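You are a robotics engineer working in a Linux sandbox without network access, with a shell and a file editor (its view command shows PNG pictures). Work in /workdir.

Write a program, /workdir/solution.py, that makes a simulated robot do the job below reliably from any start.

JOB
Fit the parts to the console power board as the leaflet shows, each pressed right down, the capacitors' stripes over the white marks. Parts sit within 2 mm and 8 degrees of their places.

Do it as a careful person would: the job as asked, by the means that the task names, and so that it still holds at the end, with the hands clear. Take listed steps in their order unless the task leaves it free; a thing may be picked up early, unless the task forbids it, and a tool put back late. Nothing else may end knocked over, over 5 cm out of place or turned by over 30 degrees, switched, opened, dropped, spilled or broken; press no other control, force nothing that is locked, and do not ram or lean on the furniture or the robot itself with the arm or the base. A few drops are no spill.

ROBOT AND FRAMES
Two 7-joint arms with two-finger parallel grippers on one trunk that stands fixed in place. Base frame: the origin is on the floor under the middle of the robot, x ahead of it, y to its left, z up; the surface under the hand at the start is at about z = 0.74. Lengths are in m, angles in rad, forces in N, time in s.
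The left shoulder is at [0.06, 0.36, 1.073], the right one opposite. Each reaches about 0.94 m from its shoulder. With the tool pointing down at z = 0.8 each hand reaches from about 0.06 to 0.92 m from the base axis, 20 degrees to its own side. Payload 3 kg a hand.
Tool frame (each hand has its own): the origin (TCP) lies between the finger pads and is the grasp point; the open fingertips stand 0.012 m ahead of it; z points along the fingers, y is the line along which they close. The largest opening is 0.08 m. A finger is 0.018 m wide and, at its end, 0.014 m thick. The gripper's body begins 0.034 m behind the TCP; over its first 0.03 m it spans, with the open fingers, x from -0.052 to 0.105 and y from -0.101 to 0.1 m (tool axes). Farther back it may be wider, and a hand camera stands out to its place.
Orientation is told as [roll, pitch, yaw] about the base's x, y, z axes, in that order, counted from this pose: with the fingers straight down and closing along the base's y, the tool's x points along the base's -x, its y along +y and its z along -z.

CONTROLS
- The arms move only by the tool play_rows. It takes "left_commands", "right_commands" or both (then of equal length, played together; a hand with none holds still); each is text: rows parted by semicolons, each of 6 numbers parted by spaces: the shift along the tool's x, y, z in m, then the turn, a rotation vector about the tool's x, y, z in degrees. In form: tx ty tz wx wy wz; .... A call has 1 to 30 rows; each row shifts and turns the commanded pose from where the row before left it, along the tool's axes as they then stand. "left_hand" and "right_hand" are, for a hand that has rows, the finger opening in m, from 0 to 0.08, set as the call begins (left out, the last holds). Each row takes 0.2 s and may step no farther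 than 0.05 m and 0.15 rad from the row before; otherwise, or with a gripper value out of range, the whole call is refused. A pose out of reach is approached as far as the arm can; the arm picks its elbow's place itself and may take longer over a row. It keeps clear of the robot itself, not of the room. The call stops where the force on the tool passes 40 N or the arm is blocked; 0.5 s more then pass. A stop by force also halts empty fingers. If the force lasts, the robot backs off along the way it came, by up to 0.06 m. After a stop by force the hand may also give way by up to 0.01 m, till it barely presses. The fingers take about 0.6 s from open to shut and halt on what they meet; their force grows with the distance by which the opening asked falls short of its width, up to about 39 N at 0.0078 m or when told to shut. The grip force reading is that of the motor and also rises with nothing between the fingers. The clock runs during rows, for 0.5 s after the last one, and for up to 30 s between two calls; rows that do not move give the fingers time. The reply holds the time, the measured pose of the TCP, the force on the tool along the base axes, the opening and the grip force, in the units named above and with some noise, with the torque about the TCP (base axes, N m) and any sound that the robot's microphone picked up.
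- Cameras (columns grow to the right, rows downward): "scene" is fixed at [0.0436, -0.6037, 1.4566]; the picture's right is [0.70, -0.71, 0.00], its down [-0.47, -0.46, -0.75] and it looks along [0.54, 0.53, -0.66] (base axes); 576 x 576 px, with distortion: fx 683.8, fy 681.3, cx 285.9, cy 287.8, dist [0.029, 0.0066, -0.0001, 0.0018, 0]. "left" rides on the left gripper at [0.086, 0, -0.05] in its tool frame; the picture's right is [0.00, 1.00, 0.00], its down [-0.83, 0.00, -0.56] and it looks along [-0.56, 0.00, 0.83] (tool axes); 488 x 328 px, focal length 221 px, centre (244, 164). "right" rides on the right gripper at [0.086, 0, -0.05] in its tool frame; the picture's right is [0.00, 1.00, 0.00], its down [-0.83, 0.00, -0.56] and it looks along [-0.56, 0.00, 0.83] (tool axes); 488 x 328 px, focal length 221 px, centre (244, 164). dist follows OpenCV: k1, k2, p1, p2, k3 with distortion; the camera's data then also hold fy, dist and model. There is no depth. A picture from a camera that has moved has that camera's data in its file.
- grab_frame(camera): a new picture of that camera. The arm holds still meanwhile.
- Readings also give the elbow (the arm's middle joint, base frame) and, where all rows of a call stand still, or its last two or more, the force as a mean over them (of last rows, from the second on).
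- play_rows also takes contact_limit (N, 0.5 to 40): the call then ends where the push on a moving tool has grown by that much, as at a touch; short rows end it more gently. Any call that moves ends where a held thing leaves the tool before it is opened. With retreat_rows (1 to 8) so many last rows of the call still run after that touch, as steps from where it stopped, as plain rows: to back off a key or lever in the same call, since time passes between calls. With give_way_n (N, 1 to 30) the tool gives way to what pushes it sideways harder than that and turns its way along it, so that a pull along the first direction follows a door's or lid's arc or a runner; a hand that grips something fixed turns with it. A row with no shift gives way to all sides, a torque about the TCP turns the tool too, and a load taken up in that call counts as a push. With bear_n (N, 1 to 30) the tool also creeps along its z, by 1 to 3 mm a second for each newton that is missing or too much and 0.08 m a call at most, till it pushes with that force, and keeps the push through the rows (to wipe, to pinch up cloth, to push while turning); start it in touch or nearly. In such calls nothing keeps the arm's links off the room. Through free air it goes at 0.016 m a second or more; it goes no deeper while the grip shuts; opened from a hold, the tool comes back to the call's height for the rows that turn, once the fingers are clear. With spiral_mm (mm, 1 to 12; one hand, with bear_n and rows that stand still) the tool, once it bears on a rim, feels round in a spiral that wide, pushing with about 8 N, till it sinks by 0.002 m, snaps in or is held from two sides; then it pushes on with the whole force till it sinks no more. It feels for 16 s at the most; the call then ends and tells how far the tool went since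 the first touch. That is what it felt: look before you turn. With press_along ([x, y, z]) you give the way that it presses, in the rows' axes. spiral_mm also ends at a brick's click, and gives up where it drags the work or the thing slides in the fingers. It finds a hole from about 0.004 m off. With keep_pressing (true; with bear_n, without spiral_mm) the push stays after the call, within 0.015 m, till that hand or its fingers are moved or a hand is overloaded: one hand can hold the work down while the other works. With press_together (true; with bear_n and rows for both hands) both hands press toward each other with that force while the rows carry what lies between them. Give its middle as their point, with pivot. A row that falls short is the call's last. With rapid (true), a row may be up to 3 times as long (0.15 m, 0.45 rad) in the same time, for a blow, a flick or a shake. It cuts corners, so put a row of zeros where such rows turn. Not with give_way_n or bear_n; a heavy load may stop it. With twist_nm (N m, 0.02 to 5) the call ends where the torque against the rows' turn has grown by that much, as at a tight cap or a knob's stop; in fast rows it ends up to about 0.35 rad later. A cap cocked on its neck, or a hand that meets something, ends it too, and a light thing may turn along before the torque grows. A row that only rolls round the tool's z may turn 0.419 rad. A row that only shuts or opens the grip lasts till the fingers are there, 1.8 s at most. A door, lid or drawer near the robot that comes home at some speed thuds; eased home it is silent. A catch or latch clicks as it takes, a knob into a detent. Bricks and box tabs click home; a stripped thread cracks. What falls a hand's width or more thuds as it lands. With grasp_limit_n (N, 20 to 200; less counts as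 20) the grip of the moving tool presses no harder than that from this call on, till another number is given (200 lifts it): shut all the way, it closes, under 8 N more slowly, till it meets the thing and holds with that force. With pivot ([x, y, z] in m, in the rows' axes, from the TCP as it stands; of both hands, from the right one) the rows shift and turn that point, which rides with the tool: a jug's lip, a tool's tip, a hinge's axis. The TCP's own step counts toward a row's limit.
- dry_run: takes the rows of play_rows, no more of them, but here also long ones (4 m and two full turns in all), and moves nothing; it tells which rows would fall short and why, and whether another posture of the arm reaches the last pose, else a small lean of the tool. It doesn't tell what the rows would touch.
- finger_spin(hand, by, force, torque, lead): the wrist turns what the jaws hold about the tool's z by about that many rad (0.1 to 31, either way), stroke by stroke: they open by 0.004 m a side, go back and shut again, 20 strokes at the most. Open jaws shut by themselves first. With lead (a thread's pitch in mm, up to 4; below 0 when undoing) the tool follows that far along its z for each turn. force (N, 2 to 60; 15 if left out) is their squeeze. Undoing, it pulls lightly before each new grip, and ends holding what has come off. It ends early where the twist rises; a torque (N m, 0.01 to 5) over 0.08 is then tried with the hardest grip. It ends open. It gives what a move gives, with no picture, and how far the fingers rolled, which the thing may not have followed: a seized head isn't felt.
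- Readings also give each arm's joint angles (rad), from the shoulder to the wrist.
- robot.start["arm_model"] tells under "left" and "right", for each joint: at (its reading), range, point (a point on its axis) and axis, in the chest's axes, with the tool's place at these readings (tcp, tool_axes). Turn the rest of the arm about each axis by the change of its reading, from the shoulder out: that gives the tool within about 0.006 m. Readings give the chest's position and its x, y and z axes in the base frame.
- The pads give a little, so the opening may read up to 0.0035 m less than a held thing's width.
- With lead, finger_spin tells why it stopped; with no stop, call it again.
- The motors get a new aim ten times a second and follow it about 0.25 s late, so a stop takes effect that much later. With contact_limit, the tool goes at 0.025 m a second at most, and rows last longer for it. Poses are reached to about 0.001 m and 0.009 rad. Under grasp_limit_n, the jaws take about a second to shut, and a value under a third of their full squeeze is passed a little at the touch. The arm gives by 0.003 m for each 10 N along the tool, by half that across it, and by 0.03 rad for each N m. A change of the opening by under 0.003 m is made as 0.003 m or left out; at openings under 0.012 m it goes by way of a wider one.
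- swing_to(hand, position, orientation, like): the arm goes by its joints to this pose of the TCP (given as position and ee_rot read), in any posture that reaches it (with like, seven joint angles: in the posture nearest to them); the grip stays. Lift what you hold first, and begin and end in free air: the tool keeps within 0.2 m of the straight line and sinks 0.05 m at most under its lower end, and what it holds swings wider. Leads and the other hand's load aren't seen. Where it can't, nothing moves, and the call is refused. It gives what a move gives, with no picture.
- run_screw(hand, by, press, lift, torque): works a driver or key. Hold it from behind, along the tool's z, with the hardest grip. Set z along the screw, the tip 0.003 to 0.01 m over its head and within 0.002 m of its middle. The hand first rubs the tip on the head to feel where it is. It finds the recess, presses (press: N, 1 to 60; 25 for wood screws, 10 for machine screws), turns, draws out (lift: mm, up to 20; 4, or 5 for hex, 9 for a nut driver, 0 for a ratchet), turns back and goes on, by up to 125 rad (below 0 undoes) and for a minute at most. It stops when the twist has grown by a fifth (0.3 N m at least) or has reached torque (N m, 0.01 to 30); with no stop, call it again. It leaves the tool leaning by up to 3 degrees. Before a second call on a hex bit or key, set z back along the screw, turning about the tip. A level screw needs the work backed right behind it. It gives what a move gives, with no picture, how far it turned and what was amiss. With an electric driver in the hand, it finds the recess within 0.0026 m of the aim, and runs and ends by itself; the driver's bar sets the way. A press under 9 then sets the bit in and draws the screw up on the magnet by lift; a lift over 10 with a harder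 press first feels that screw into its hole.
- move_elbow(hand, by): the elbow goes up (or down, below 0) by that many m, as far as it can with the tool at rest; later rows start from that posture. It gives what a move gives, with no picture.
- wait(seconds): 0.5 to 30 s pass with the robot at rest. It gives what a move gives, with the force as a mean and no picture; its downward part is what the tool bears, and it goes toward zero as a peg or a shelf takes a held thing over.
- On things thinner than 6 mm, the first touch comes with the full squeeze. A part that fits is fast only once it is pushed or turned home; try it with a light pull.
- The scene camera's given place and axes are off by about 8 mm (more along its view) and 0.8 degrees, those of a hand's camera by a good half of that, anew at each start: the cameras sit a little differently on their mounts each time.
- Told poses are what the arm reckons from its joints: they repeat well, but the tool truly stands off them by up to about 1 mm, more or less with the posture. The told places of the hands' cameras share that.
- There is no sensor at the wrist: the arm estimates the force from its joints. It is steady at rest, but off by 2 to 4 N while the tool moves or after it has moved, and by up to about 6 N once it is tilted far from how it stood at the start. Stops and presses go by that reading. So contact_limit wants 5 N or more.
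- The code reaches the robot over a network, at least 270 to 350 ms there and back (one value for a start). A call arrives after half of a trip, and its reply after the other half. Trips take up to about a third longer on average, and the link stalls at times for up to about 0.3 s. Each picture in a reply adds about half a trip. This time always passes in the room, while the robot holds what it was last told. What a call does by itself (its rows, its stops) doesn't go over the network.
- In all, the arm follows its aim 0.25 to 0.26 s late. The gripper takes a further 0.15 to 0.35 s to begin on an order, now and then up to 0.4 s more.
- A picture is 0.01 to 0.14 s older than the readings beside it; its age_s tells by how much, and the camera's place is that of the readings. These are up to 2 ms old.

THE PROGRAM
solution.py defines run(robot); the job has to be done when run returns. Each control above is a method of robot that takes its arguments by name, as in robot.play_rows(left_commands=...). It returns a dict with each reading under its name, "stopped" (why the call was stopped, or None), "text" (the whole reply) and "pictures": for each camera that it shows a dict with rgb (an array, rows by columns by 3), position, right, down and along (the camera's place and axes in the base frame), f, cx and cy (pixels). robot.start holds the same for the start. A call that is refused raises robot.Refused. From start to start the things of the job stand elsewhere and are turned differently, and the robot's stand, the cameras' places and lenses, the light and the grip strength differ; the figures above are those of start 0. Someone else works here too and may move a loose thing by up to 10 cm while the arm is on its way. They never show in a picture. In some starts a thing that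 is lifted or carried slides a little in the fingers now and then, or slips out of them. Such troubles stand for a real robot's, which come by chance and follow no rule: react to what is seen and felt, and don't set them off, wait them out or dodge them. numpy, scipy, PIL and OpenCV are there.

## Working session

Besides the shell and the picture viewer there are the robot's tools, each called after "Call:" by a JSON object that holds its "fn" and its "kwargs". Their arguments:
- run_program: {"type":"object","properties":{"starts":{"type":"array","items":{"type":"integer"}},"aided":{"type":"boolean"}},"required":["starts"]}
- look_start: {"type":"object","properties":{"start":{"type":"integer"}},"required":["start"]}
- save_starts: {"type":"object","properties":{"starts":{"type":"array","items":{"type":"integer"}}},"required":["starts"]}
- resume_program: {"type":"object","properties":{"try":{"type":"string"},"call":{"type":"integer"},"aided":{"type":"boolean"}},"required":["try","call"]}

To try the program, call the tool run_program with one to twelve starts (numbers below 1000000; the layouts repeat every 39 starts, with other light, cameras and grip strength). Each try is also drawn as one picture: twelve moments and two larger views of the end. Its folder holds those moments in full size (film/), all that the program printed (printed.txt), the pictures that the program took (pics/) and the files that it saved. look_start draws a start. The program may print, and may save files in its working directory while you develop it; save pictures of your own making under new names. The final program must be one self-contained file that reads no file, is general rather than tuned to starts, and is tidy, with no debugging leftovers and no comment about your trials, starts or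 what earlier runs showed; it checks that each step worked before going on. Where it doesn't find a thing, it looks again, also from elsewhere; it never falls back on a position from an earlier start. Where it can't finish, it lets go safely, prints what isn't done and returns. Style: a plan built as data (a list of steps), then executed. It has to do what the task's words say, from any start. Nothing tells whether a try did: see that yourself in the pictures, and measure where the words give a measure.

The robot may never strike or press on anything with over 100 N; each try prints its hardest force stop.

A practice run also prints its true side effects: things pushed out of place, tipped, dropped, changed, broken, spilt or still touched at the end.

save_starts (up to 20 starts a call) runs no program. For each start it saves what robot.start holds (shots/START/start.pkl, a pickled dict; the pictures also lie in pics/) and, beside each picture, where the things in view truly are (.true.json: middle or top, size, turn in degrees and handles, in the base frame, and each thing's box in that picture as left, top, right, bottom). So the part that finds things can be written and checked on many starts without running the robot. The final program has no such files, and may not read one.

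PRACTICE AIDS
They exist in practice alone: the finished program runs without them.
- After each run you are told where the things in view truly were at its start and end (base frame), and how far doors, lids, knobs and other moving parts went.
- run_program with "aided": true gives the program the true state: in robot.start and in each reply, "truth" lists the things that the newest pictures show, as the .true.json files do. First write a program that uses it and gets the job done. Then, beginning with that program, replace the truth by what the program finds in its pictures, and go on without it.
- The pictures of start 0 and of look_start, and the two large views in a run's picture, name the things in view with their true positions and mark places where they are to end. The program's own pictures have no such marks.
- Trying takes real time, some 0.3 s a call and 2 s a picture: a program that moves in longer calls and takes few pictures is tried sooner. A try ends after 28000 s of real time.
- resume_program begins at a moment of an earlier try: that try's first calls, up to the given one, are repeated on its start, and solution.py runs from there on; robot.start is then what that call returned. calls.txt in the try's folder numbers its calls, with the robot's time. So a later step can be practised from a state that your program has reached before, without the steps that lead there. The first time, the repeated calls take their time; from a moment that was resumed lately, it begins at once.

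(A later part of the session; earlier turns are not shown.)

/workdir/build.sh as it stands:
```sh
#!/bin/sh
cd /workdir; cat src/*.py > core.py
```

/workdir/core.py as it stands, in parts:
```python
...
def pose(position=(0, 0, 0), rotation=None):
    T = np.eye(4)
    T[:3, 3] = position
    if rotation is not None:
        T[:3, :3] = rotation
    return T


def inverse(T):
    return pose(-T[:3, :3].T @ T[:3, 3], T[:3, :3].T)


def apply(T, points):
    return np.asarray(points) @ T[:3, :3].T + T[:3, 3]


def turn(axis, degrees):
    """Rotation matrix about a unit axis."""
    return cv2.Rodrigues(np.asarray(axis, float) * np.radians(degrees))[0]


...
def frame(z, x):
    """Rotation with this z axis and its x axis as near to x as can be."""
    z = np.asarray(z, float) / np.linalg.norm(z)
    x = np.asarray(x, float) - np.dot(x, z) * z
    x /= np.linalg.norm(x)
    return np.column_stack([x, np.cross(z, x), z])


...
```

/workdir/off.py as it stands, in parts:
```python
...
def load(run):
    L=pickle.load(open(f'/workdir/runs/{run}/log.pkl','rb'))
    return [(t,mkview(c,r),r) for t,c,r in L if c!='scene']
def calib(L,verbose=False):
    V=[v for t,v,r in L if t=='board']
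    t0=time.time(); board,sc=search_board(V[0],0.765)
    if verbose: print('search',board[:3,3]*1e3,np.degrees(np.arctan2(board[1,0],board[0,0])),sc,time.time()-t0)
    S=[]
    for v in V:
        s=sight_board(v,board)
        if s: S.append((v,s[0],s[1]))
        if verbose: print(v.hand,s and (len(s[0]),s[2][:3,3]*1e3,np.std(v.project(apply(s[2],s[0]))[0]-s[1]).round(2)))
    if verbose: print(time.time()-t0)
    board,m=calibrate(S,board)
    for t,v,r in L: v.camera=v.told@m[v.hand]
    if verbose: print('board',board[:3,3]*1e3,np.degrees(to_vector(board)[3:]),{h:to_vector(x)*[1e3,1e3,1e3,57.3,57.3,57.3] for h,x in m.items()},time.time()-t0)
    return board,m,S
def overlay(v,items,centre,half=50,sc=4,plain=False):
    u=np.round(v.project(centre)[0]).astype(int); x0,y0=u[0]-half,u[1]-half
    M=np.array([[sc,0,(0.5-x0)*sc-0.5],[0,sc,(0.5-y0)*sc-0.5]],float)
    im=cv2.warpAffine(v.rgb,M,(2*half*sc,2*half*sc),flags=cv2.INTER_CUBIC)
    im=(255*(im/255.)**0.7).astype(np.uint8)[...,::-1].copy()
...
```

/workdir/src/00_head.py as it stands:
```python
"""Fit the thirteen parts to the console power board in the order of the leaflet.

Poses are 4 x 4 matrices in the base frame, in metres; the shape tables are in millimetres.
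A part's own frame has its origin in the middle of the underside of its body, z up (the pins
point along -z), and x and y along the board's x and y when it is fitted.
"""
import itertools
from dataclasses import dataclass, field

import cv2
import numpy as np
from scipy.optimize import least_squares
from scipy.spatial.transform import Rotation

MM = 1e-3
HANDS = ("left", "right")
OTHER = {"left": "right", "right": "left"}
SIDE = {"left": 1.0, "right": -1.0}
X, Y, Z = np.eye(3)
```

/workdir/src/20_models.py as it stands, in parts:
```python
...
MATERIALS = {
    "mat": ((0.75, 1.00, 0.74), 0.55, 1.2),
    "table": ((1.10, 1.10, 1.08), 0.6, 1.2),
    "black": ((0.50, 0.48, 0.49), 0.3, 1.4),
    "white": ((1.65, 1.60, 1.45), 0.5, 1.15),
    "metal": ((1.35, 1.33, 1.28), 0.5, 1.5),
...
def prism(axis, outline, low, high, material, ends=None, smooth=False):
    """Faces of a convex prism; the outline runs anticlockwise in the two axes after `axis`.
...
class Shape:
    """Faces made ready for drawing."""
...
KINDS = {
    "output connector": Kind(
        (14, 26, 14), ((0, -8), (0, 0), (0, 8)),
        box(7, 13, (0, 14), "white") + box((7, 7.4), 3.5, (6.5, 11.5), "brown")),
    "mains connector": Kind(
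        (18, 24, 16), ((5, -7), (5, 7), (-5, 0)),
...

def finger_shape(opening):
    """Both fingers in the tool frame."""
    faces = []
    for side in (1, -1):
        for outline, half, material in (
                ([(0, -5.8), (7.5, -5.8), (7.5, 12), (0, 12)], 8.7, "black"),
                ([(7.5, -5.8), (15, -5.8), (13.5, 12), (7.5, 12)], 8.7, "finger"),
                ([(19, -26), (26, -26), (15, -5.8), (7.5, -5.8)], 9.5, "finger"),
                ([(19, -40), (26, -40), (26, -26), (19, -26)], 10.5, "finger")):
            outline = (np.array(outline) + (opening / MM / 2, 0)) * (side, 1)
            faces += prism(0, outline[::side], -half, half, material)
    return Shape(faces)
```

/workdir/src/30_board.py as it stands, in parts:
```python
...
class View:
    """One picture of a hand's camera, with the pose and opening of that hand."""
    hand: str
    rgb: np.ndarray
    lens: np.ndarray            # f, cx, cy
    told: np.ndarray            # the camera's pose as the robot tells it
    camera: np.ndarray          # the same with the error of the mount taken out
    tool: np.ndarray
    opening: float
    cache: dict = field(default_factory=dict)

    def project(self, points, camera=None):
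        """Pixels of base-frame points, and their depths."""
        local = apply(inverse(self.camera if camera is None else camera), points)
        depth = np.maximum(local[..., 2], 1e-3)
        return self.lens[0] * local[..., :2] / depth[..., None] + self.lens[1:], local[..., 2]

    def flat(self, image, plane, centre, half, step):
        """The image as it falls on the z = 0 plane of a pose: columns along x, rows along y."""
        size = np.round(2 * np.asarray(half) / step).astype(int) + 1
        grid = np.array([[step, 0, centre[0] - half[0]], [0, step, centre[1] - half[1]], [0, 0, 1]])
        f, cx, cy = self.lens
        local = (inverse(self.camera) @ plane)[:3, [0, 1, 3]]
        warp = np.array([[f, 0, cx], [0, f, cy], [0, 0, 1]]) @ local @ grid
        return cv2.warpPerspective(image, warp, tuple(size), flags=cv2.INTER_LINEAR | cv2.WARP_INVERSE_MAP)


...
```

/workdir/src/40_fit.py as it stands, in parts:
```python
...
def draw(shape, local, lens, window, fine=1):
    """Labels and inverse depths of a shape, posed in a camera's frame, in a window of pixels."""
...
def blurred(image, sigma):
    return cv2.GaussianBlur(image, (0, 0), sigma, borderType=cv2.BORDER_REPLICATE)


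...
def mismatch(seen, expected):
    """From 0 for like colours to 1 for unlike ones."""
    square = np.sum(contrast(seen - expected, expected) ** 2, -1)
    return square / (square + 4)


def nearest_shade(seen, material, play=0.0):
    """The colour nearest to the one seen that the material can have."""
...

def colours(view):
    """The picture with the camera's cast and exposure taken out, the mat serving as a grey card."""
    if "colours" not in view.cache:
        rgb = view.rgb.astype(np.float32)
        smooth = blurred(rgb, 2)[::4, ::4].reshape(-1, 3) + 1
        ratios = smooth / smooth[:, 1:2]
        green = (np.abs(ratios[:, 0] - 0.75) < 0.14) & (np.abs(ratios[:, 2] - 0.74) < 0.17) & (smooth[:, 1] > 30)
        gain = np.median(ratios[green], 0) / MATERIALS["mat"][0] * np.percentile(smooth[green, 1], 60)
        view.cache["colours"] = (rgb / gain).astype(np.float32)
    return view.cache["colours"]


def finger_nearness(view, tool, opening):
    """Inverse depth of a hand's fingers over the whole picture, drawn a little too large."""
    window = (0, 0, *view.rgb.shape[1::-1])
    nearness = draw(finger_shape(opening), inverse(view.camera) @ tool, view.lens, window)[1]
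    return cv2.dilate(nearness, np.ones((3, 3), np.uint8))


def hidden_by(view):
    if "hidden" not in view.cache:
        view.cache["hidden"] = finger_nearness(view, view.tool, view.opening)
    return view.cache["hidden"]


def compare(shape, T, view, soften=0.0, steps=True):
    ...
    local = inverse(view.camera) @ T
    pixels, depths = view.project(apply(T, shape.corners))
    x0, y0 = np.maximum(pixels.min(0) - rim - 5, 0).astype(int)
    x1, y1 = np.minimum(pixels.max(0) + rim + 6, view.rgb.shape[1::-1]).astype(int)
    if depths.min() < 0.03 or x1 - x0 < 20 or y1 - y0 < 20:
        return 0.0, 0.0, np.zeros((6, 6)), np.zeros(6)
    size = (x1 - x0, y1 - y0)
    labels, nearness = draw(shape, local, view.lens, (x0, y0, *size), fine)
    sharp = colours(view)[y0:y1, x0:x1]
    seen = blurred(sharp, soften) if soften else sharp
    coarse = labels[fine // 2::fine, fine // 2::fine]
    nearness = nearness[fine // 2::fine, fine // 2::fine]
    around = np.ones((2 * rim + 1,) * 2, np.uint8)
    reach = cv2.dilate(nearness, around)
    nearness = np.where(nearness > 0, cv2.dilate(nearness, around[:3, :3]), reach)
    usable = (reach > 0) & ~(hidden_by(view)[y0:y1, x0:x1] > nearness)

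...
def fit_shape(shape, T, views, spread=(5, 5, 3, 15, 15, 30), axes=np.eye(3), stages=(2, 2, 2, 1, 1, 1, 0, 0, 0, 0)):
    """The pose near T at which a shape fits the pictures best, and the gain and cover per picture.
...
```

```bash
cd /workdir; python3 - <<'E'
import re
s=open('src/20_models.py').read()
s=s.replace('"mat": ((0.75, 1.00, 0.74), 0.55, 1.2)','"mat": ((0.78, 1.00, 0.75), 0.55, 1.2)')
a=s.index('def finger_shape')
s=s[:a]+'''# The tray, from the middle of its mat: its foam pads (middle, size) and the ticket on it.
TRAY_HALF = np.array([0.33, 0.15])
MAT_THICKNESS, PAD_HEIGHT, BOARD_HEIGHT = 8 * MM, 9 * MM, 18 * MM
PADS = [((-280, 80), (32, 26)), ((-220, 80), (24, 24)), ((-160, 80), (34, 28)), ((160, 80), (24, 24)),
        ((220, 80), (19, 34)), ((-220, 10), (30, 30)), ((-160, 10), (22, 44)), ((160, 10), (42, 38)),
        ((220, 10), (30, 30)), ((-220, -60), (26, 14)), ((-160, -60), (24, 24)), ((160, -60), (30, 14)),
        ((220, -60), (34, 22))]
BOARD_HALF = np.array([0.119, 0.069])


def finger_shape(opening):
    """Both fingers in the tool frame."""
    tip = [(-6, -8.7), (9.3, -8.7), (12, -6), (12, 6), (9.3, 8.7), (-6, 8.7)]
    faces = []
    for side in (1, -1):
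        gap = opening / MM / 2
        for low, high, material in ((0, 8.6, "black"), (8.6, 14.3, "finger")):
            faces += prism(1, tip, *sorted(side * (gap + y) for y in (low, high)), material)
        for outline, half in (([(19, -26), (26, -26), (14.5, -6), (8, -6)], 9.5),
                              ([(13, -40), (26, -40), (26, -26), (13, -26)], 10.5)):
            faces += prism(0, ((np.array(outline) + (gap, 0)) * (side, 1))[::side], -half, half, "finger")
    return Shape(faces)

'''
open('src/20_models.py','w').write(s)
s=open('src/40_fit.py').read()
a=s.index('def colours(view)'); b=s.index('def finger_nearness')
s=s[:a]+'''def mat_colour(views):
    """The colour in which a camera shows the mat, which then serves as its grey card."""
    pixels = np.vstack([blurred(view.rgb.astype(np.float32), 2)[::4, ::4].reshape(-1, 3) for view in views]) + 1
    ratios = pixels / pixels[:, 1:2]
    usual = np.array(MATERIALS["mat"][0])
    for reach in (0.12, 0.06, 0.04):
        green = np.all(np.abs(ratios - usual) < reach, axis=1) & (pixels[:, 1] > 30)
        usual = np.median(ratios[green], 0)
    return usual * np.median(pixels[green, 1])


def balanced(rgb, card, even_out):
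    """The picture in the colours of MATERIALS; `even_out` also lifts the shadows that lie on the mat."""
    mat = np.array(MATERIALS["mat"][0], np.float32)
    image = rgb * (mat / card).astype(np.float32)
    if even_out:
        small = cv2.resize(image, None, fx=0.25, fy=0.25, interpolation=cv2.INTER_AREA)
        green = np.all(np.abs(small / (small[..., 1:2] + 1e-3) - mat) < 0.045, axis=-1) & (small[..., 1] > 0.35)
        green = cv2.erode(green.astype(np.uint8), np.ones((3, 3), np.uint8)).astype(np.float32)
        sums = blurred(np.dstack([green * small[..., 1], green]), 4)
        sums += 0.03 * blurred(sums, 16) + 1e-4
        image /= cv2.resize(sums[..., 0] / sums[..., 1], image.shape[1::-1])[..., None]
    return image


'''+s[b:]
s=s.replace('colours(view)[','view.colours[')
open('src/40_fit.py','w').write(s)
s=open('src/30_board.py').read()
s=s.replace('''    cache: dict''','''    colours: np.ndarray = None  # the picture without the camera's cast
    cache: dict''')
open('src/30_board.py','w').write(s)
s=open('off.py').read()
s=s.replace("    for t,v,r in L: v.camera=v.told@m[v.hand]\n","""    for t,v,r in L: v.camera=v.told@m[v.hand]
    for h in HANDS:
        if any(v.hand==h for v in V):
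            card=mat_colour([v for v in V if v.hand==h])
            for t,v,r in L:
                if v.hand==h: v.colours=balanced(v.rgb,card,True)
""")
open('off.py','w').write(s)
E
cat > src/50_search.py <<'E'

# ------------------------------------------------------------------ searching for loose parts

CELL = 1.5 * MM
LAYER = 3 * MM
DIRECTIONS = 6
NAMES = list(MATERIALS)


def resting_turns(kind):
    """The orientations, up to a turn about the vertical, in which a part can rest."""
    on_side = [frame(X, Z), frame(X, -Z), frame(X, Y), frame(X, -Y)]
    if kind.either_way:
        on_side = on_side[::2]
    if min(kind.size) < 0.5 * max(kind.size) and not kind.round:
        on_side = [R for R in on_side if abs(R[2, np.argmin(kind.size)]) > 0.5]
    return on_side + [np.eye(3), turn(X, 180)]


class Template:
    """A resting part seen from above: points with their materials, and points on its edges."""

    def __init__(self, kind, rotation):
        corners = kind.shape.corners @ rotation.T
        low, high = corners.min(0), corners.max(0)
        self.rest = pose(-np.r_[(low + high)[:2] / 2, low[2]], rotation)
        self.yaws = np.arange(0, 180 if kind.either_way and abs(rotation[2, 2]) > 0.5 else 360, 12)
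        fine, half = 3, 20
        above = pose((0, 0, 2.0), np.diag([1.0, -1, -1]))
        lens = np.array([2.0 / CELL, half, half])
        labels, nearness = draw(kind.shape, inverse(above) @ self.rest, lens, (0, 0, 2 * half, 2 * half), fine)
        channel = np.array([-1] + [NAMES.index(name) for name in kind.shape.materials])[labels]
        height = np.where(labels > 0, 2.0 - 1 / np.maximum(nearness, 1e-6), 0).astype(np.float32)
        if kind.round and abs(rotation[2, 2]) < 0.5:
            height = np.minimum(height, 0.75 * height.max())
        rows, columns = np.indices(labels.shape)
        plane = np.dstack([(columns + 0.5) / fine - 0.5 - half, half + 0.5 - (rows + 0.5) / fine]) * CELL

        pins = channel == NAMES.index("pin")
        inside = (channel >= 0) & (((rows % 6 == 1) & (columns % 6 == 1)) | (pins & (rows % 3 == 1) & (columns % 3 == 1)))
        self.areas = np.column_stack([plane[inside], height[inside]])
        self.channels = channel[inside]
        self.area_weights = np.where(pins[inside], 4.5, 9.0).astype(np.float32)

        relief = blurred(np.dstack([channel == c for c in np.unique(channel)] + [height / (5 * MM)]).astype(np.float32), 1)
        gx, gy = cv2.Sobel(relief, -1, 1, 0), -cv2.Sobel(relief, -1, 0, 1)
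        strength = np.sum(gx ** 2 + gy ** 2, -1)
        free = strength > 6
        chosen = []
        for row, column in sorted(zip(*np.nonzero(free)), key=lambda at: -strength[at]):
            if free[row, column]:
                chosen.append((row, column))
                free[max(row - 3, 0):row + 4, max(column - 3, 0):column + 4] = False
        chosen = tuple(np.transpose(chosen[::2]))
        self.edges = np.column_stack([plane[chosen], cv2.dilate(height, np.ones((5, 5), np.uint8))[chosen]])
        self.normals = 0.5 * np.degrees(np.arctan2(2 * np.sum(gx * gy, -1), np.sum(gx ** 2 - gy ** 2, -1)))[chosen]
        self.total = self.area_weights.sum() + EDGE_WEIGHT * len(self.edges)


EDGE_WEIGHT = 14.0
SHADES = 40


@cache
def templates(name):
    return [Template(KINDS[name], rotation) for rotation in resting_turns(KINDS[name])]


@cache
def material_table():
    """For every colour: how much better each material explains it than the mat or the table does."""
    levels = (np.arange(SHADES, dtype=np.float32) + 0.5) ** 1.5 * (2.2 / SHADES ** 1.5)
    seen = np.stack(np.meshgrid(levels, levels, levels, indexing="ij"), -1).reshape(-1, 3)
    costs = np.column_stack([mismatch(seen * 1.6, nearest_shade(seen, name, 0.02) * 1.6) for name in NAMES])
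    ground = costs[:, :2].min(1, keepdims=True)
    return np.column_stack([ground - costs, ground]).astype(np.float32)


def material_scores(image):
    bins = np.minimum(SHADES * (np.maximum(image, 0) / 2.2) ** (1 / 1.5), SHADES - 1).astype(np.int32)
    return material_table()[(bins[..., 0] * SHADES + bins[..., 1]) * SHADES + bins[..., 2]]


def edge_scores(image):
    """How clearly an edge of each direction runs through each pixel."""
    image = np.log(image + 0.15)
    gx, gy = cv2.Sobel(image, -1, 1, 0, scale=0.25), cv2.Sobel(image, -1, 0, 1, scale=0.25)
    xx, xy, yy = (np.sum(a * b, -1, keepdims=True) for a, b in ((gx, gx), (gx, gy), (gy, gy)))
    twice = np.radians(np.arange(DIRECTIONS, dtype=np.float32) * 360 / DIRECTIONS)
    return np.maximum((xx - yy) * np.cos(twice) + 2 * xy * np.sin(twice), -0.3 * (xx + yy)) / (xx + yy + 0.06) - 0.2


def smooth_with_mask(view):
    """The picture smoothed for the coarse search, with a fourth channel that is 1 off the fingers."""
    if "smooth" not in view.cache:
        view.cache["smooth"] = np.dstack([blurred(view.colours, 0.7), hidden_by(view) == 0]).astype(np.float32)
    return view.cache["smooth"]


def evidence(views, centre, half, floor, layers):
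    """Material and edge scores on level planes round a point, averaged over the views that see it."""
    count = 2 * half + 1
    total = np.zeros((layers, count, count, len(NAMES) + 1 + DIRECTIONS), np.float32)
    weight = np.zeros((layers, count, count, 1), np.float32)
    for view in views:
        flat = np.vstack([view.flat(smooth_with_mask(view), pose((0, 0, floor + layer * LAYER)), centre,
                                    (half * CELL,) * 2, CELL) for layer in range(layers)])
        seen = cv2.erode(flat[..., 3], np.ones((3, 3), np.uint8)) > 0.99
        scores = np.dstack([material_scores(flat[..., :3]), edge_scores(flat[..., :3])])
        total += (scores * seen[..., None]).reshape(total.shape)
        weight += seen.reshape(weight.shape)
    return total / np.maximum(weight, 1)


def propose(names, views, centre, reach, levels):
    """Rough resting poses for kinds of parts near a point, best first: (score, name, pose).

    `levels` are the heights of what a part may rest on there."""
    radius = int(np.ceil(reach / CELL))
    half = radius + 18
    floor = min(levels)
    layers = int((max(levels) - floor + 45 * MM) / LAYER) + 1
    volume = evidence(views, centre, half, floor, layers)
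    strides = np.array(volume.strides[:3])[::-1] // volume.itemsize
    steps = np.array([(i, j) for i in range(-radius, radius + 1) for j in range(-radius, radius + 1)])
    bases = (steps + half) @ strides[:2]
    values = volume.ravel()
    found = []
    for name, level in itertools.product(names, levels):
        for template in templates(name):
            points = np.vstack([template.areas, template.edges])
            weights = np.r_[template.area_weights, np.full(len(template.edges), EDGE_WEIGHT, np.float32)]
            spins = np.array([turn(Z, yaw) for yaw in template.yaws])
            cells = np.round((points @ spins.transpose(0, 2, 1) + (0, 0, level - floor)) / (CELL, CELL, LAYER))
            bins = np.round((template.normals + template.yaws[:, None]) * DIRECTIONS / 180) % DIRECTIONS
            channels = np.hstack([np.tile(template.channels, (len(spins), 1)), len(NAMES) + 1 + bins])
            offsets = (cells @ strides + channels).astype(np.int32)
            sparse = np.flatnonzero(np.all((steps + radius) % 2 == 0, axis=1))
            scores = values[bases[sparse, None, None] + offsets] @ weights
            for _ in range(2):
                step, spin = np.unravel_index(np.argmax(scores), scores.shape)
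                scores[:, (spin + np.arange(-3, 4)) % len(spins)] = -np.inf
                near = np.flatnonzero(np.abs(steps - steps[sparse[step]]).max(1) <= 1)
                close = (spin + np.arange(-1, 2)) % len(spins)
                exact = values[bases[near, None, None] + offsets[close]] @ weights
                step, spin = np.unravel_index(np.argmax(exact), exact.shape)
                T = pose((*(centre + steps[near[step]] * CELL), level), spins[close[spin]]) @ template.rest
                found.append((exact.max() / template.total, name, T))
    return sorted(found, key=lambda item: -item[0])

E
sed -i 's/^from dataclasses import dataclass, field/from dataclasses import dataclass, field\nfrom functools import cache/' src/00_head.py
./build.sh
cat > t5.py <<'E'
from off import *
import collections
res={}
for run in ('005_start1','005_start16'):
    L=load(run); board,m,S=calib(L)
    D=collections.defaultdict(list)
    for t,v,r in L:
        if t!='board': D[t].append(v)
    for (name,c),V in D.items():
        t0=time.time()
        lev=[board[2,3]-0.018]+([board[2,3]-0.026] if c[2]<0.752 else [])
        P=propose(list(KINDS),V,np.array(c[:2]),0.006,lev); t1=time.time()
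        own=[p for p in P if p[1]==name][:4]
        F=[fit_shape(KINDS[name].shape,p[2],V) for p in own]; t2=time.time()
        k=int(np.argmax([f[1][:,0].sum() for f in F])); T=F[k][0]
        other=[p for p in P if p[1]!=name][0]
        print(name[:12].ljust(12),np.array([p[0] for p in own]),other[1][:8],round(other[0],2),'gain',np.array([f[1][:,0].sum()/f[1][:,1].sum() for f in F]),k,'err',(apply(T,KINDS[name].middle-[0,0,0.0035])-c)*1e3,'up',T[2,:3],'%.1f %.1f'%(t1-t0,t2-t1))
        res[run,name,c]=(T,V)
pickle.dump(res,open('v/fits.pkl','wb'))
E
python3 t5.py
```

```text
Traceback (most recent call last):
  File "/workdir/t5.py", line 12, in <module>
    P=propose(list(KINDS),V,np.array(c[:2]),0.006,lev); t1=time.time()
  File "/workdir/core.py", line 775, in propose
    scores = values[bases[sparse, None, None] + offsets] @ weights
             ~~~~~~^^^^^^^^^^^^^^^^^^^^^^^^^^^^^^^^^^^^^
IndexError: index 2250511 is out of bounds for axis 0 with size 810000
```

```bash
cd /workdir && ls -la . src && wc -l src/*.py && cat build.sh
```

```text
.:
total 128
drwxr-xr-x  9 agent agent  4096 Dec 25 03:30 .
drwxr-xr-x 22 root  root   4096 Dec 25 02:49 ..
drwxr-xr-x  2 agent agent  4096 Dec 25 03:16 __pycache__
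-rw-r--r--  1 agent agent  1026 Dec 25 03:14 bd.py
-rwxr-xr-x  1 agent agent    46 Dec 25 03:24 build.sh
-rw-r--r--  1 agent agent 37323 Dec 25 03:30 core.py
-rw-r--r--  1 agent agent  2347 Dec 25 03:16 devlib.py
-rw-r--r--  1 agent agent  2416 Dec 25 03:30 off.py
drwxr-xr-x  2 agent agent  4096 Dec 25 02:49 pics
drwxr-xr-x  8 agent agent  4096 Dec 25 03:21 runs
drwxr-xr-x 42 agent agent  4096 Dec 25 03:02 shots
-rw-r--r--  1 agent agent  1465 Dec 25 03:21 solution.py
drwxr-xr-x  2 agent agent  4096 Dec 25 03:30 src
drwxr-xr-x  3 agent agent  4096 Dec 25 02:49 start0
-rw-r--r--  1 agent agent   578 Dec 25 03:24 t1.py
-rw-r--r--  1 agent agent  1688 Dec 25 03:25 t2.py
-rw-r--r--  1 agent agent  1171 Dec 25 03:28 t3.py
-rw-r--r--  1 agent agent  1096 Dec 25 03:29 t4.py
-rw-r--r--  1 agent agent   979 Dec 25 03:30 t5.py
-rw-r--r--  1 agent agent   240 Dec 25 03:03 truth.py
drwxr-xr-x  2 agent agent  4096 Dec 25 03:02 v
-rw-r--r--  1 agent agent  1360 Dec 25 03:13 viewparts.py

src:
total 60
drwxr-xr-x 2 agent agent 4096 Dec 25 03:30 .
drwxr-xr-x 9 agent agent 4096 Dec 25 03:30 ..
-rw-r--r-- 1 agent agent  686 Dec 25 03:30 00_head.py
-rw-r--r-- 1 agent agent 1908 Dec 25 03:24 10_geom.py
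-rw-r--r-- 1 agent agent 8722 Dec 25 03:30 20_models.py
-rw-r--r-- 1 agent agent 8334 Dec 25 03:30 30_board.py
-rw-r--r-- 1 agent agent 9787 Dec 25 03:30 40_fit.py
-rw-r--r-- 1 agent agent 7886 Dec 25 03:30 50_search.py
   21 src/00_head.py
   68 src/10_geom.py
  186 src/20_models.py
  169 src/30_board.py
  192 src/40_fit.py
  150 src/50_search.py
  786 total
#!/bin/sh
cd /workdir; cat src/*.py > core.py
```

```bash
cd /workdir && cat src/00_head.py src/10_geom.py src/20_models.py
```

```text
"""Fit the thirteen parts to the console power board in the order of the leaflet.

Poses are 4 x 4 matrices in the base frame, in metres; the shape tables are in millimetres.
A part's own frame has its origin in the middle of the underside of its body, z up (the pins
point along -z), and x and y along the board's x and y when it is fitted.
"""
import itertools
from dataclasses import dataclass, field
from functools import cache

import cv2
import numpy as np
from scipy.optimize import least_squares
from scipy.spatial.transform import Rotation

MM = 1e-3
HANDS = ("left", "right")
OTHER = {"left": "right", "right": "left"}
SIDE = {"left": 1.0, "right": -1.0}
X, Y, Z = np.eye(3)


# ---------------------------------------------------------------------------------- geometry

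FINGERS_DOWN = np.diag([-1.0, 1.0, -1.0])


def pose(position=(0, 0, 0), rotation=None):
    T = np.eye(4)
    T[:3, 3] = position
    if rotation is not None:
        T[:3, :3] = rotation
    return T


def inverse(T):
    return pose(-T[:3, :3].T @ T[:3, 3], T[:3, :3].T)


def apply(T, points):
    return np.asarray(points) @ T[:3, :3].T + T[:3, 3]


def turn(axis, degrees):
    """Rotation matrix about a unit axis."""
    return cv2.Rodrigues(np.asarray(axis, float) * np.radians(degrees))[0]


def from_vector(v):
    """Pose from a shift and a rotation vector."""
    return pose(v[:3], cv2.Rodrigues(np.array(v[3:], float))[0])


def to_vector(T):
    return np.r_[T[:3, 3], Rotation.from_matrix(T[:3, :3]).as_rotvec()]


def angle_between(A, B):
    """Angle in degrees between the orientations of two poses."""
    return np.degrees(np.arccos(np.clip((np.sum(A[:3, :3] * B[:3, :3]) - 1) / 2, -1, 1)))


def distance(A, B):
    return np.linalg.norm(A[:3, 3] - B[:3, 3])


def shifted(T, shift):
    """The pose moved along the base axes."""
    return pose(T[:3, 3] + shift, T[:3, :3])


def frame(z, x):
    """Rotation with this z axis and its x axis as near to x as can be."""
    z = np.asarray(z, float) / np.linalg.norm(z)
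    x = np.asarray(x, float) - np.dot(x, z) * z
    x /= np.linalg.norm(x)
    return np.column_stack([x, np.cross(z, x), z])


def pointing(yaw=0.0, pitch=0.0):
    """Tool orientation: fingers down, pitched (camera up is positive), then yawed."""
    return turn(Z, yaw) @ turn(Y, pitch) @ FINGERS_DOWN


def between(A, B, share):
    """The pose at that share of the straight way from A to B."""
    spin = Rotation.from_matrix(A[:3, :3].T @ B[:3, :3]).as_rotvec()
    return pose(A[:3, 3] + share * (B[:3, 3] - A[:3, 3]), A[:3, :3] @ cv2.Rodrigues(share * spin)[0])


# -------------------------------------------------------------------------- shapes of things

# Colour of each material beside the mat, and how much darker or brighter it may show.
MATERIALS = {
    "mat": ((0.78, 1.00, 0.75), 0.55, 1.2),
    "table": ((1.10, 1.10, 1.08), 0.6, 1.2),
    "black": ((0.50, 0.48, 0.49), 0.3, 1.4),
    "white": ((1.65, 1.60, 1.45), 0.5, 1.15),
    "metal": ((1.35, 1.33, 1.28), 0.5, 1.5),
    "pin": ((1.40, 1.35, 1.18), 0.55, 1.5),
    "mirror": ((1.10, 1.20, 1.05), 0.5, 1.6),
    "yellow": ((1.50, 1.22, 0.25), 0.5, 1.25),
    "gold": ((1.25, 1.10, 0.50), 0.5, 1.25),
    "red": ((1.35, 0.38, 0.35), 0.5, 1.25),
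    "copper": ((1.05, 0.45, 0.15), 0.45, 1.3),
    "brown": ((1.15, 0.80, 0.50), 0.5, 1.2),
    "blue": ((0.35, 0.70, 1.25), 0.45, 1.25),
    "green": ((0.36, 0.80, 0.42), 0.45, 1.25),
    "stripe": ((1.30, 1.30, 1.20), 0.5, 1.25),
    "white print": ((0.90, 0.88, 0.85), 0.5, 1.3),
    "gold print": ((0.75, 0.92, 0.45), 0.5, 1.25),
    "finger": ((1.30, 1.30, 1.30), 0.35, 1.5),
}
PIN_LENGTH = 7.0


def prism(axis, outline, low, high, material, ends=None, smooth=False):
    """Faces of a convex prism; the outline runs anticlockwise in the two axes after `axis`.

    A face is (corners, material, group); the faces of a group are taken to shade alike."""
    outline = np.asarray(outline, float)
    lower, upper = (np.roll(np.column_stack([np.full(len(outline), h), outline]), axis, 1) for h in (low, high))
    faces = [(upper, ends or material, None), (lower[::-1], material, None)]
    for i in range(len(outline)):
        corners = np.array([lower[i - 1], lower[i], upper[i], upper[i - 1]])
        faces.append((corners, material, "round" if smooth else None))
    return faces


def box(x, y, z, material):
    """Faces of a box; a side given as one number reaches that far both ways."""
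    (x0, x1), (y0, y1), (z0, z1) = ((-s, s) if np.isscalar(s) else s for s in (x, y, z))
    return prism(2, [(x0, y0), (x1, y0), (x1, y1), (x0, y1)], z0, z1, material)


def ring(radius, count, centre=(0, 0)):
    arc = 2 * np.pi * (np.arange(count) + 0.5) / count
    return np.add(centre, radius * np.column_stack([np.cos(arc), np.sin(arc)]))


def rounded(half_a, half_b, radius, centre=(0, 0)):
    corners = ring(radius * 1.03, 12)
    return corners + np.sign(corners) * (half_a - radius, half_b - radius) + centre


def sleeve_print(radius, middle, spread, low, high, material):
    """A patch on the side of an upright can, `spread` degrees to both sides of `middle`."""
    arc = np.radians(np.linspace(middle - spread, middle + spread, 7))
    rim = (radius + 0.1) * np.column_stack([np.cos(arc), np.sin(arc)])
    return [(np.array([[*a, low], [*b, low], [*b, high], [*a, high]]), material, f"print {middle}")
            for a, b in zip(rim, rim[1:])]


def can(radius, height, sleeve, stripe, text):
    return (prism(2, ring(radius, 24), 0, height, sleeve, smooth=True)
            + prism(2, ring(0.8 * radius, 12), height, height + 0.1, "mirror")[:1]
            + sleeve_print(radius, -90, 25, 0.14 * height, height, stripe)
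            + sleeve_print(radius, 0, 42, 0.48 * height, 0.8 * height, text)
            + sleeve_print(radius, 180, 42, 0.48 * height, 0.8 * height, text))


class Shape:
    """Faces made ready for drawing."""

    def __init__(self, faces):
        self.corners = np.vstack([corners for corners, _, _ in faces]) * MM
        ends = np.cumsum([len(corners) for corners, _, _ in faces])
        self.spans = list(zip(np.r_[0, ends[:-1]], ends))
        normals = np.array([np.cross(c[1] - c[0], c[2] - c[1]) for c, _, _ in faces], float)
        self.normals = normals / np.linalg.norm(normals, axis=1, keepdims=True)
        self.anchors = self.corners[[first for first, _ in self.spans]]
        keys = [(material, group or tuple(np.round(normal, 1) + 0))
                for (_, material, group), normal in zip(faces, self.normals)]
        groups = list(dict.fromkeys(keys))
        self.labels = np.array([groups.index(key) + 1 for key in keys])
        self.materials = [material for material, _ in groups]


@dataclass
class Kind:
    """One kind of part: the size of its body, its pins and its looks."""
    size: tuple
    pins: tuple
    faces: list
    round: bool = False
    either_way: bool = False        # it looks and fits the same after half a turn

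    def __post_init__(self):
        legs = [(corners, material, "round") for pin in self.pins for corners, material, _ in
                prism(2, ring(0.8, 6, pin), 0.4 - PIN_LENGTH, 0, "pin")]
        self.shape = Shape(self.faces + legs)
        self.middle = np.array([0, 0, self.size[2] / 2]) * MM


KINDS = {
    "output connector": Kind(
        (14, 26, 14), ((0, -8), (0, 0), (0, 8)),
        box(7, 13, (0, 14), "white") + box((7, 7.4), 3.5, (6.5, 11.5), "brown")),
    "mains connector": Kind(
        (18, 24, 16), ((5, -7), (5, 7), (-5, 0)),
        box(9, 12, (0, 16), "black")),
    "film capacitor": Kind(
        (26, 11, 19), ((-11.25, 0), (11.25, 0)),
        box(13, 5.5, (0, 19), "yellow"), either_way=True),
    "disc varistor": Kind(
        (18, 6, 20), ((-5, 0), (5, 0)),
        prism(1, ring(9, 16, (11, 0)), -2, 2, "blue", smooth=True)
        + prism(1, ring(7.8, 16, (11, 0)), -3, 3, "blue", smooth=True)
        + box((-6, -4), 1, (0, 5), "blue") + box((4, 6), 1, (0, 5), "blue"), either_way=True),
    "bridge rectifier": Kind(
        (22, 6, 19), ((-7.5, 0), (-2.5, 0), (2.5, 0), (7.5, 0)),
        prism(1, [(0, -11), (15, -11), (19, -7), (19, 11), (0, 11)], -2.5, 2.5, "black")
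        + box((-6.5, -0.5), 2.2, (18.9, 19.1), "red")),
    "copper choke": Kind(
        (26, 20, 25), ((-9, -6.5), (-9, 6.5), (9, -6.5), (9, 6.5)),
        box(13, 10, (0, 2.5), "black") + box((-12, -9.5), 7, (2.5, 24), "black")
        + box((9.5, 12), 7, (2.5, 24), "black") + box(1.2, 10, (2.5, 25), "white")
        + prism(0, ring(9, 16, (0, 14)), -9.5, 9.5, "copper", smooth=True), either_way=True),
    "transformer": Kind(
        (34, 30, 28), ((-13, -11), (-13, 11), (13, -5), (13, 5)),
        box(17, 15, (0, 3), "black") + prism(2, rounded(16, 10.5, 4), 3, 24, "red", smooth=True)
        + box(6, 15, (3, 28), "yellow") + box((-13.5, -9), 6.5, (23.9, 24.1), "white")),
    "small capacitor": Kind(
        (16, 16, 25), ((0, -3.75), (0, 3.75)),
        can(8, 25, "green", "gold", "gold print"), round=True),
    "transistor heat sink": Kind(
        (36, 16, 32), ((-12.5, 0), (12.5, 0), (0, -4.5)),
        box(18, (-2, 1), (0, 32), "metal") + box(6, (-7, -2), (3, 19), "black")
        + [face for x in np.linspace(-17.3, 17.3, 7) for face in box((x - 0.7, x + 0.7), (1, 9), (0, 32), "metal")]),
    "large capacitor": Kind(
        (22, 22, 36), ((0, -5), (0, 5)),
        can(11, 36, "black", "stripe", "white print"), round=True),
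}

# The footprints printed on the board, from the middle of its upper face.
PLACES = {
    "J2": ("output connector", (99, 2)),
    "J1": ("mains connector", (-96, -34)),
    "C1": ("film capacitor", (-88, 40)),
    "RV1": ("disc varistor", (-90, 4)),
    "D1": ("bridge rectifier", (-44, 2)),
    "L1": ("copper choke", (-44, 38)),
    "T1": ("transformer", (26, -4)),
    "C4": ("small capacitor", (68, 36)),
    "C5": ("small capacitor", (68, 2)),
    "C6": ("small capacitor", (68, -32)),
    "Q1": ("transistor heat sink", (12, 42)),
    "C2": ("large capacitor", (-54, -34)),
    "C3": ("large capacitor", (-16, -34)),
}


# The tray, from the middle of its mat: its foam pads (middle, size) and the ticket on it.
TRAY_HALF = np.array([0.33, 0.15])
MAT_THICKNESS, PAD_HEIGHT, BOARD_HEIGHT = 8 * MM, 9 * MM, 18 * MM
PADS = [((-280, 80), (32, 26)), ((-220, 80), (24, 24)), ((-160, 80), (34, 28)), ((160, 80), (24, 24)),
        ((220, 80), (19, 34)), ((-220, 10), (30, 30)), ((-160, 10), (22, 44)), ((160, 10), (42, 38)),
        ((220, 10), (30, 30)), ((-220, -60), (26, 14)), ((-160, -60), (24, 24)), ((160, -60), (30, 14)),
        ((220, -60), (34, 22))]
BOARD_HALF = np.array([0.119, 0.069])


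def finger_shape(opening):
    """Both fingers in the tool frame."""
    tip = [(-6, -8.7), (9.3, -8.7), (12, -6), (12, 6), (9.3, 8.7), (-6, 8.7)]
    faces = []
    for side in (1, -1):
        gap = opening / MM / 2
        for low, high, material in ((0, 8.6, "black"), (8.6, 14.3, "finger")):
            faces += prism(1, tip, *sorted(side * (gap + y) for y in (low, high)), material)
        for outline, half in (([(19, -26), (26, -26), (14.5, -6), (8, -6)], 9.5),
                              ([(13, -40), (26, -40), (26, -26), (13, -26)], 10.5)):
            faces += prism(0, ((np.array(outline) + (gap, 0)) * (side, 1))[::side], -half, half, "finger")
    return Shape(faces)
```

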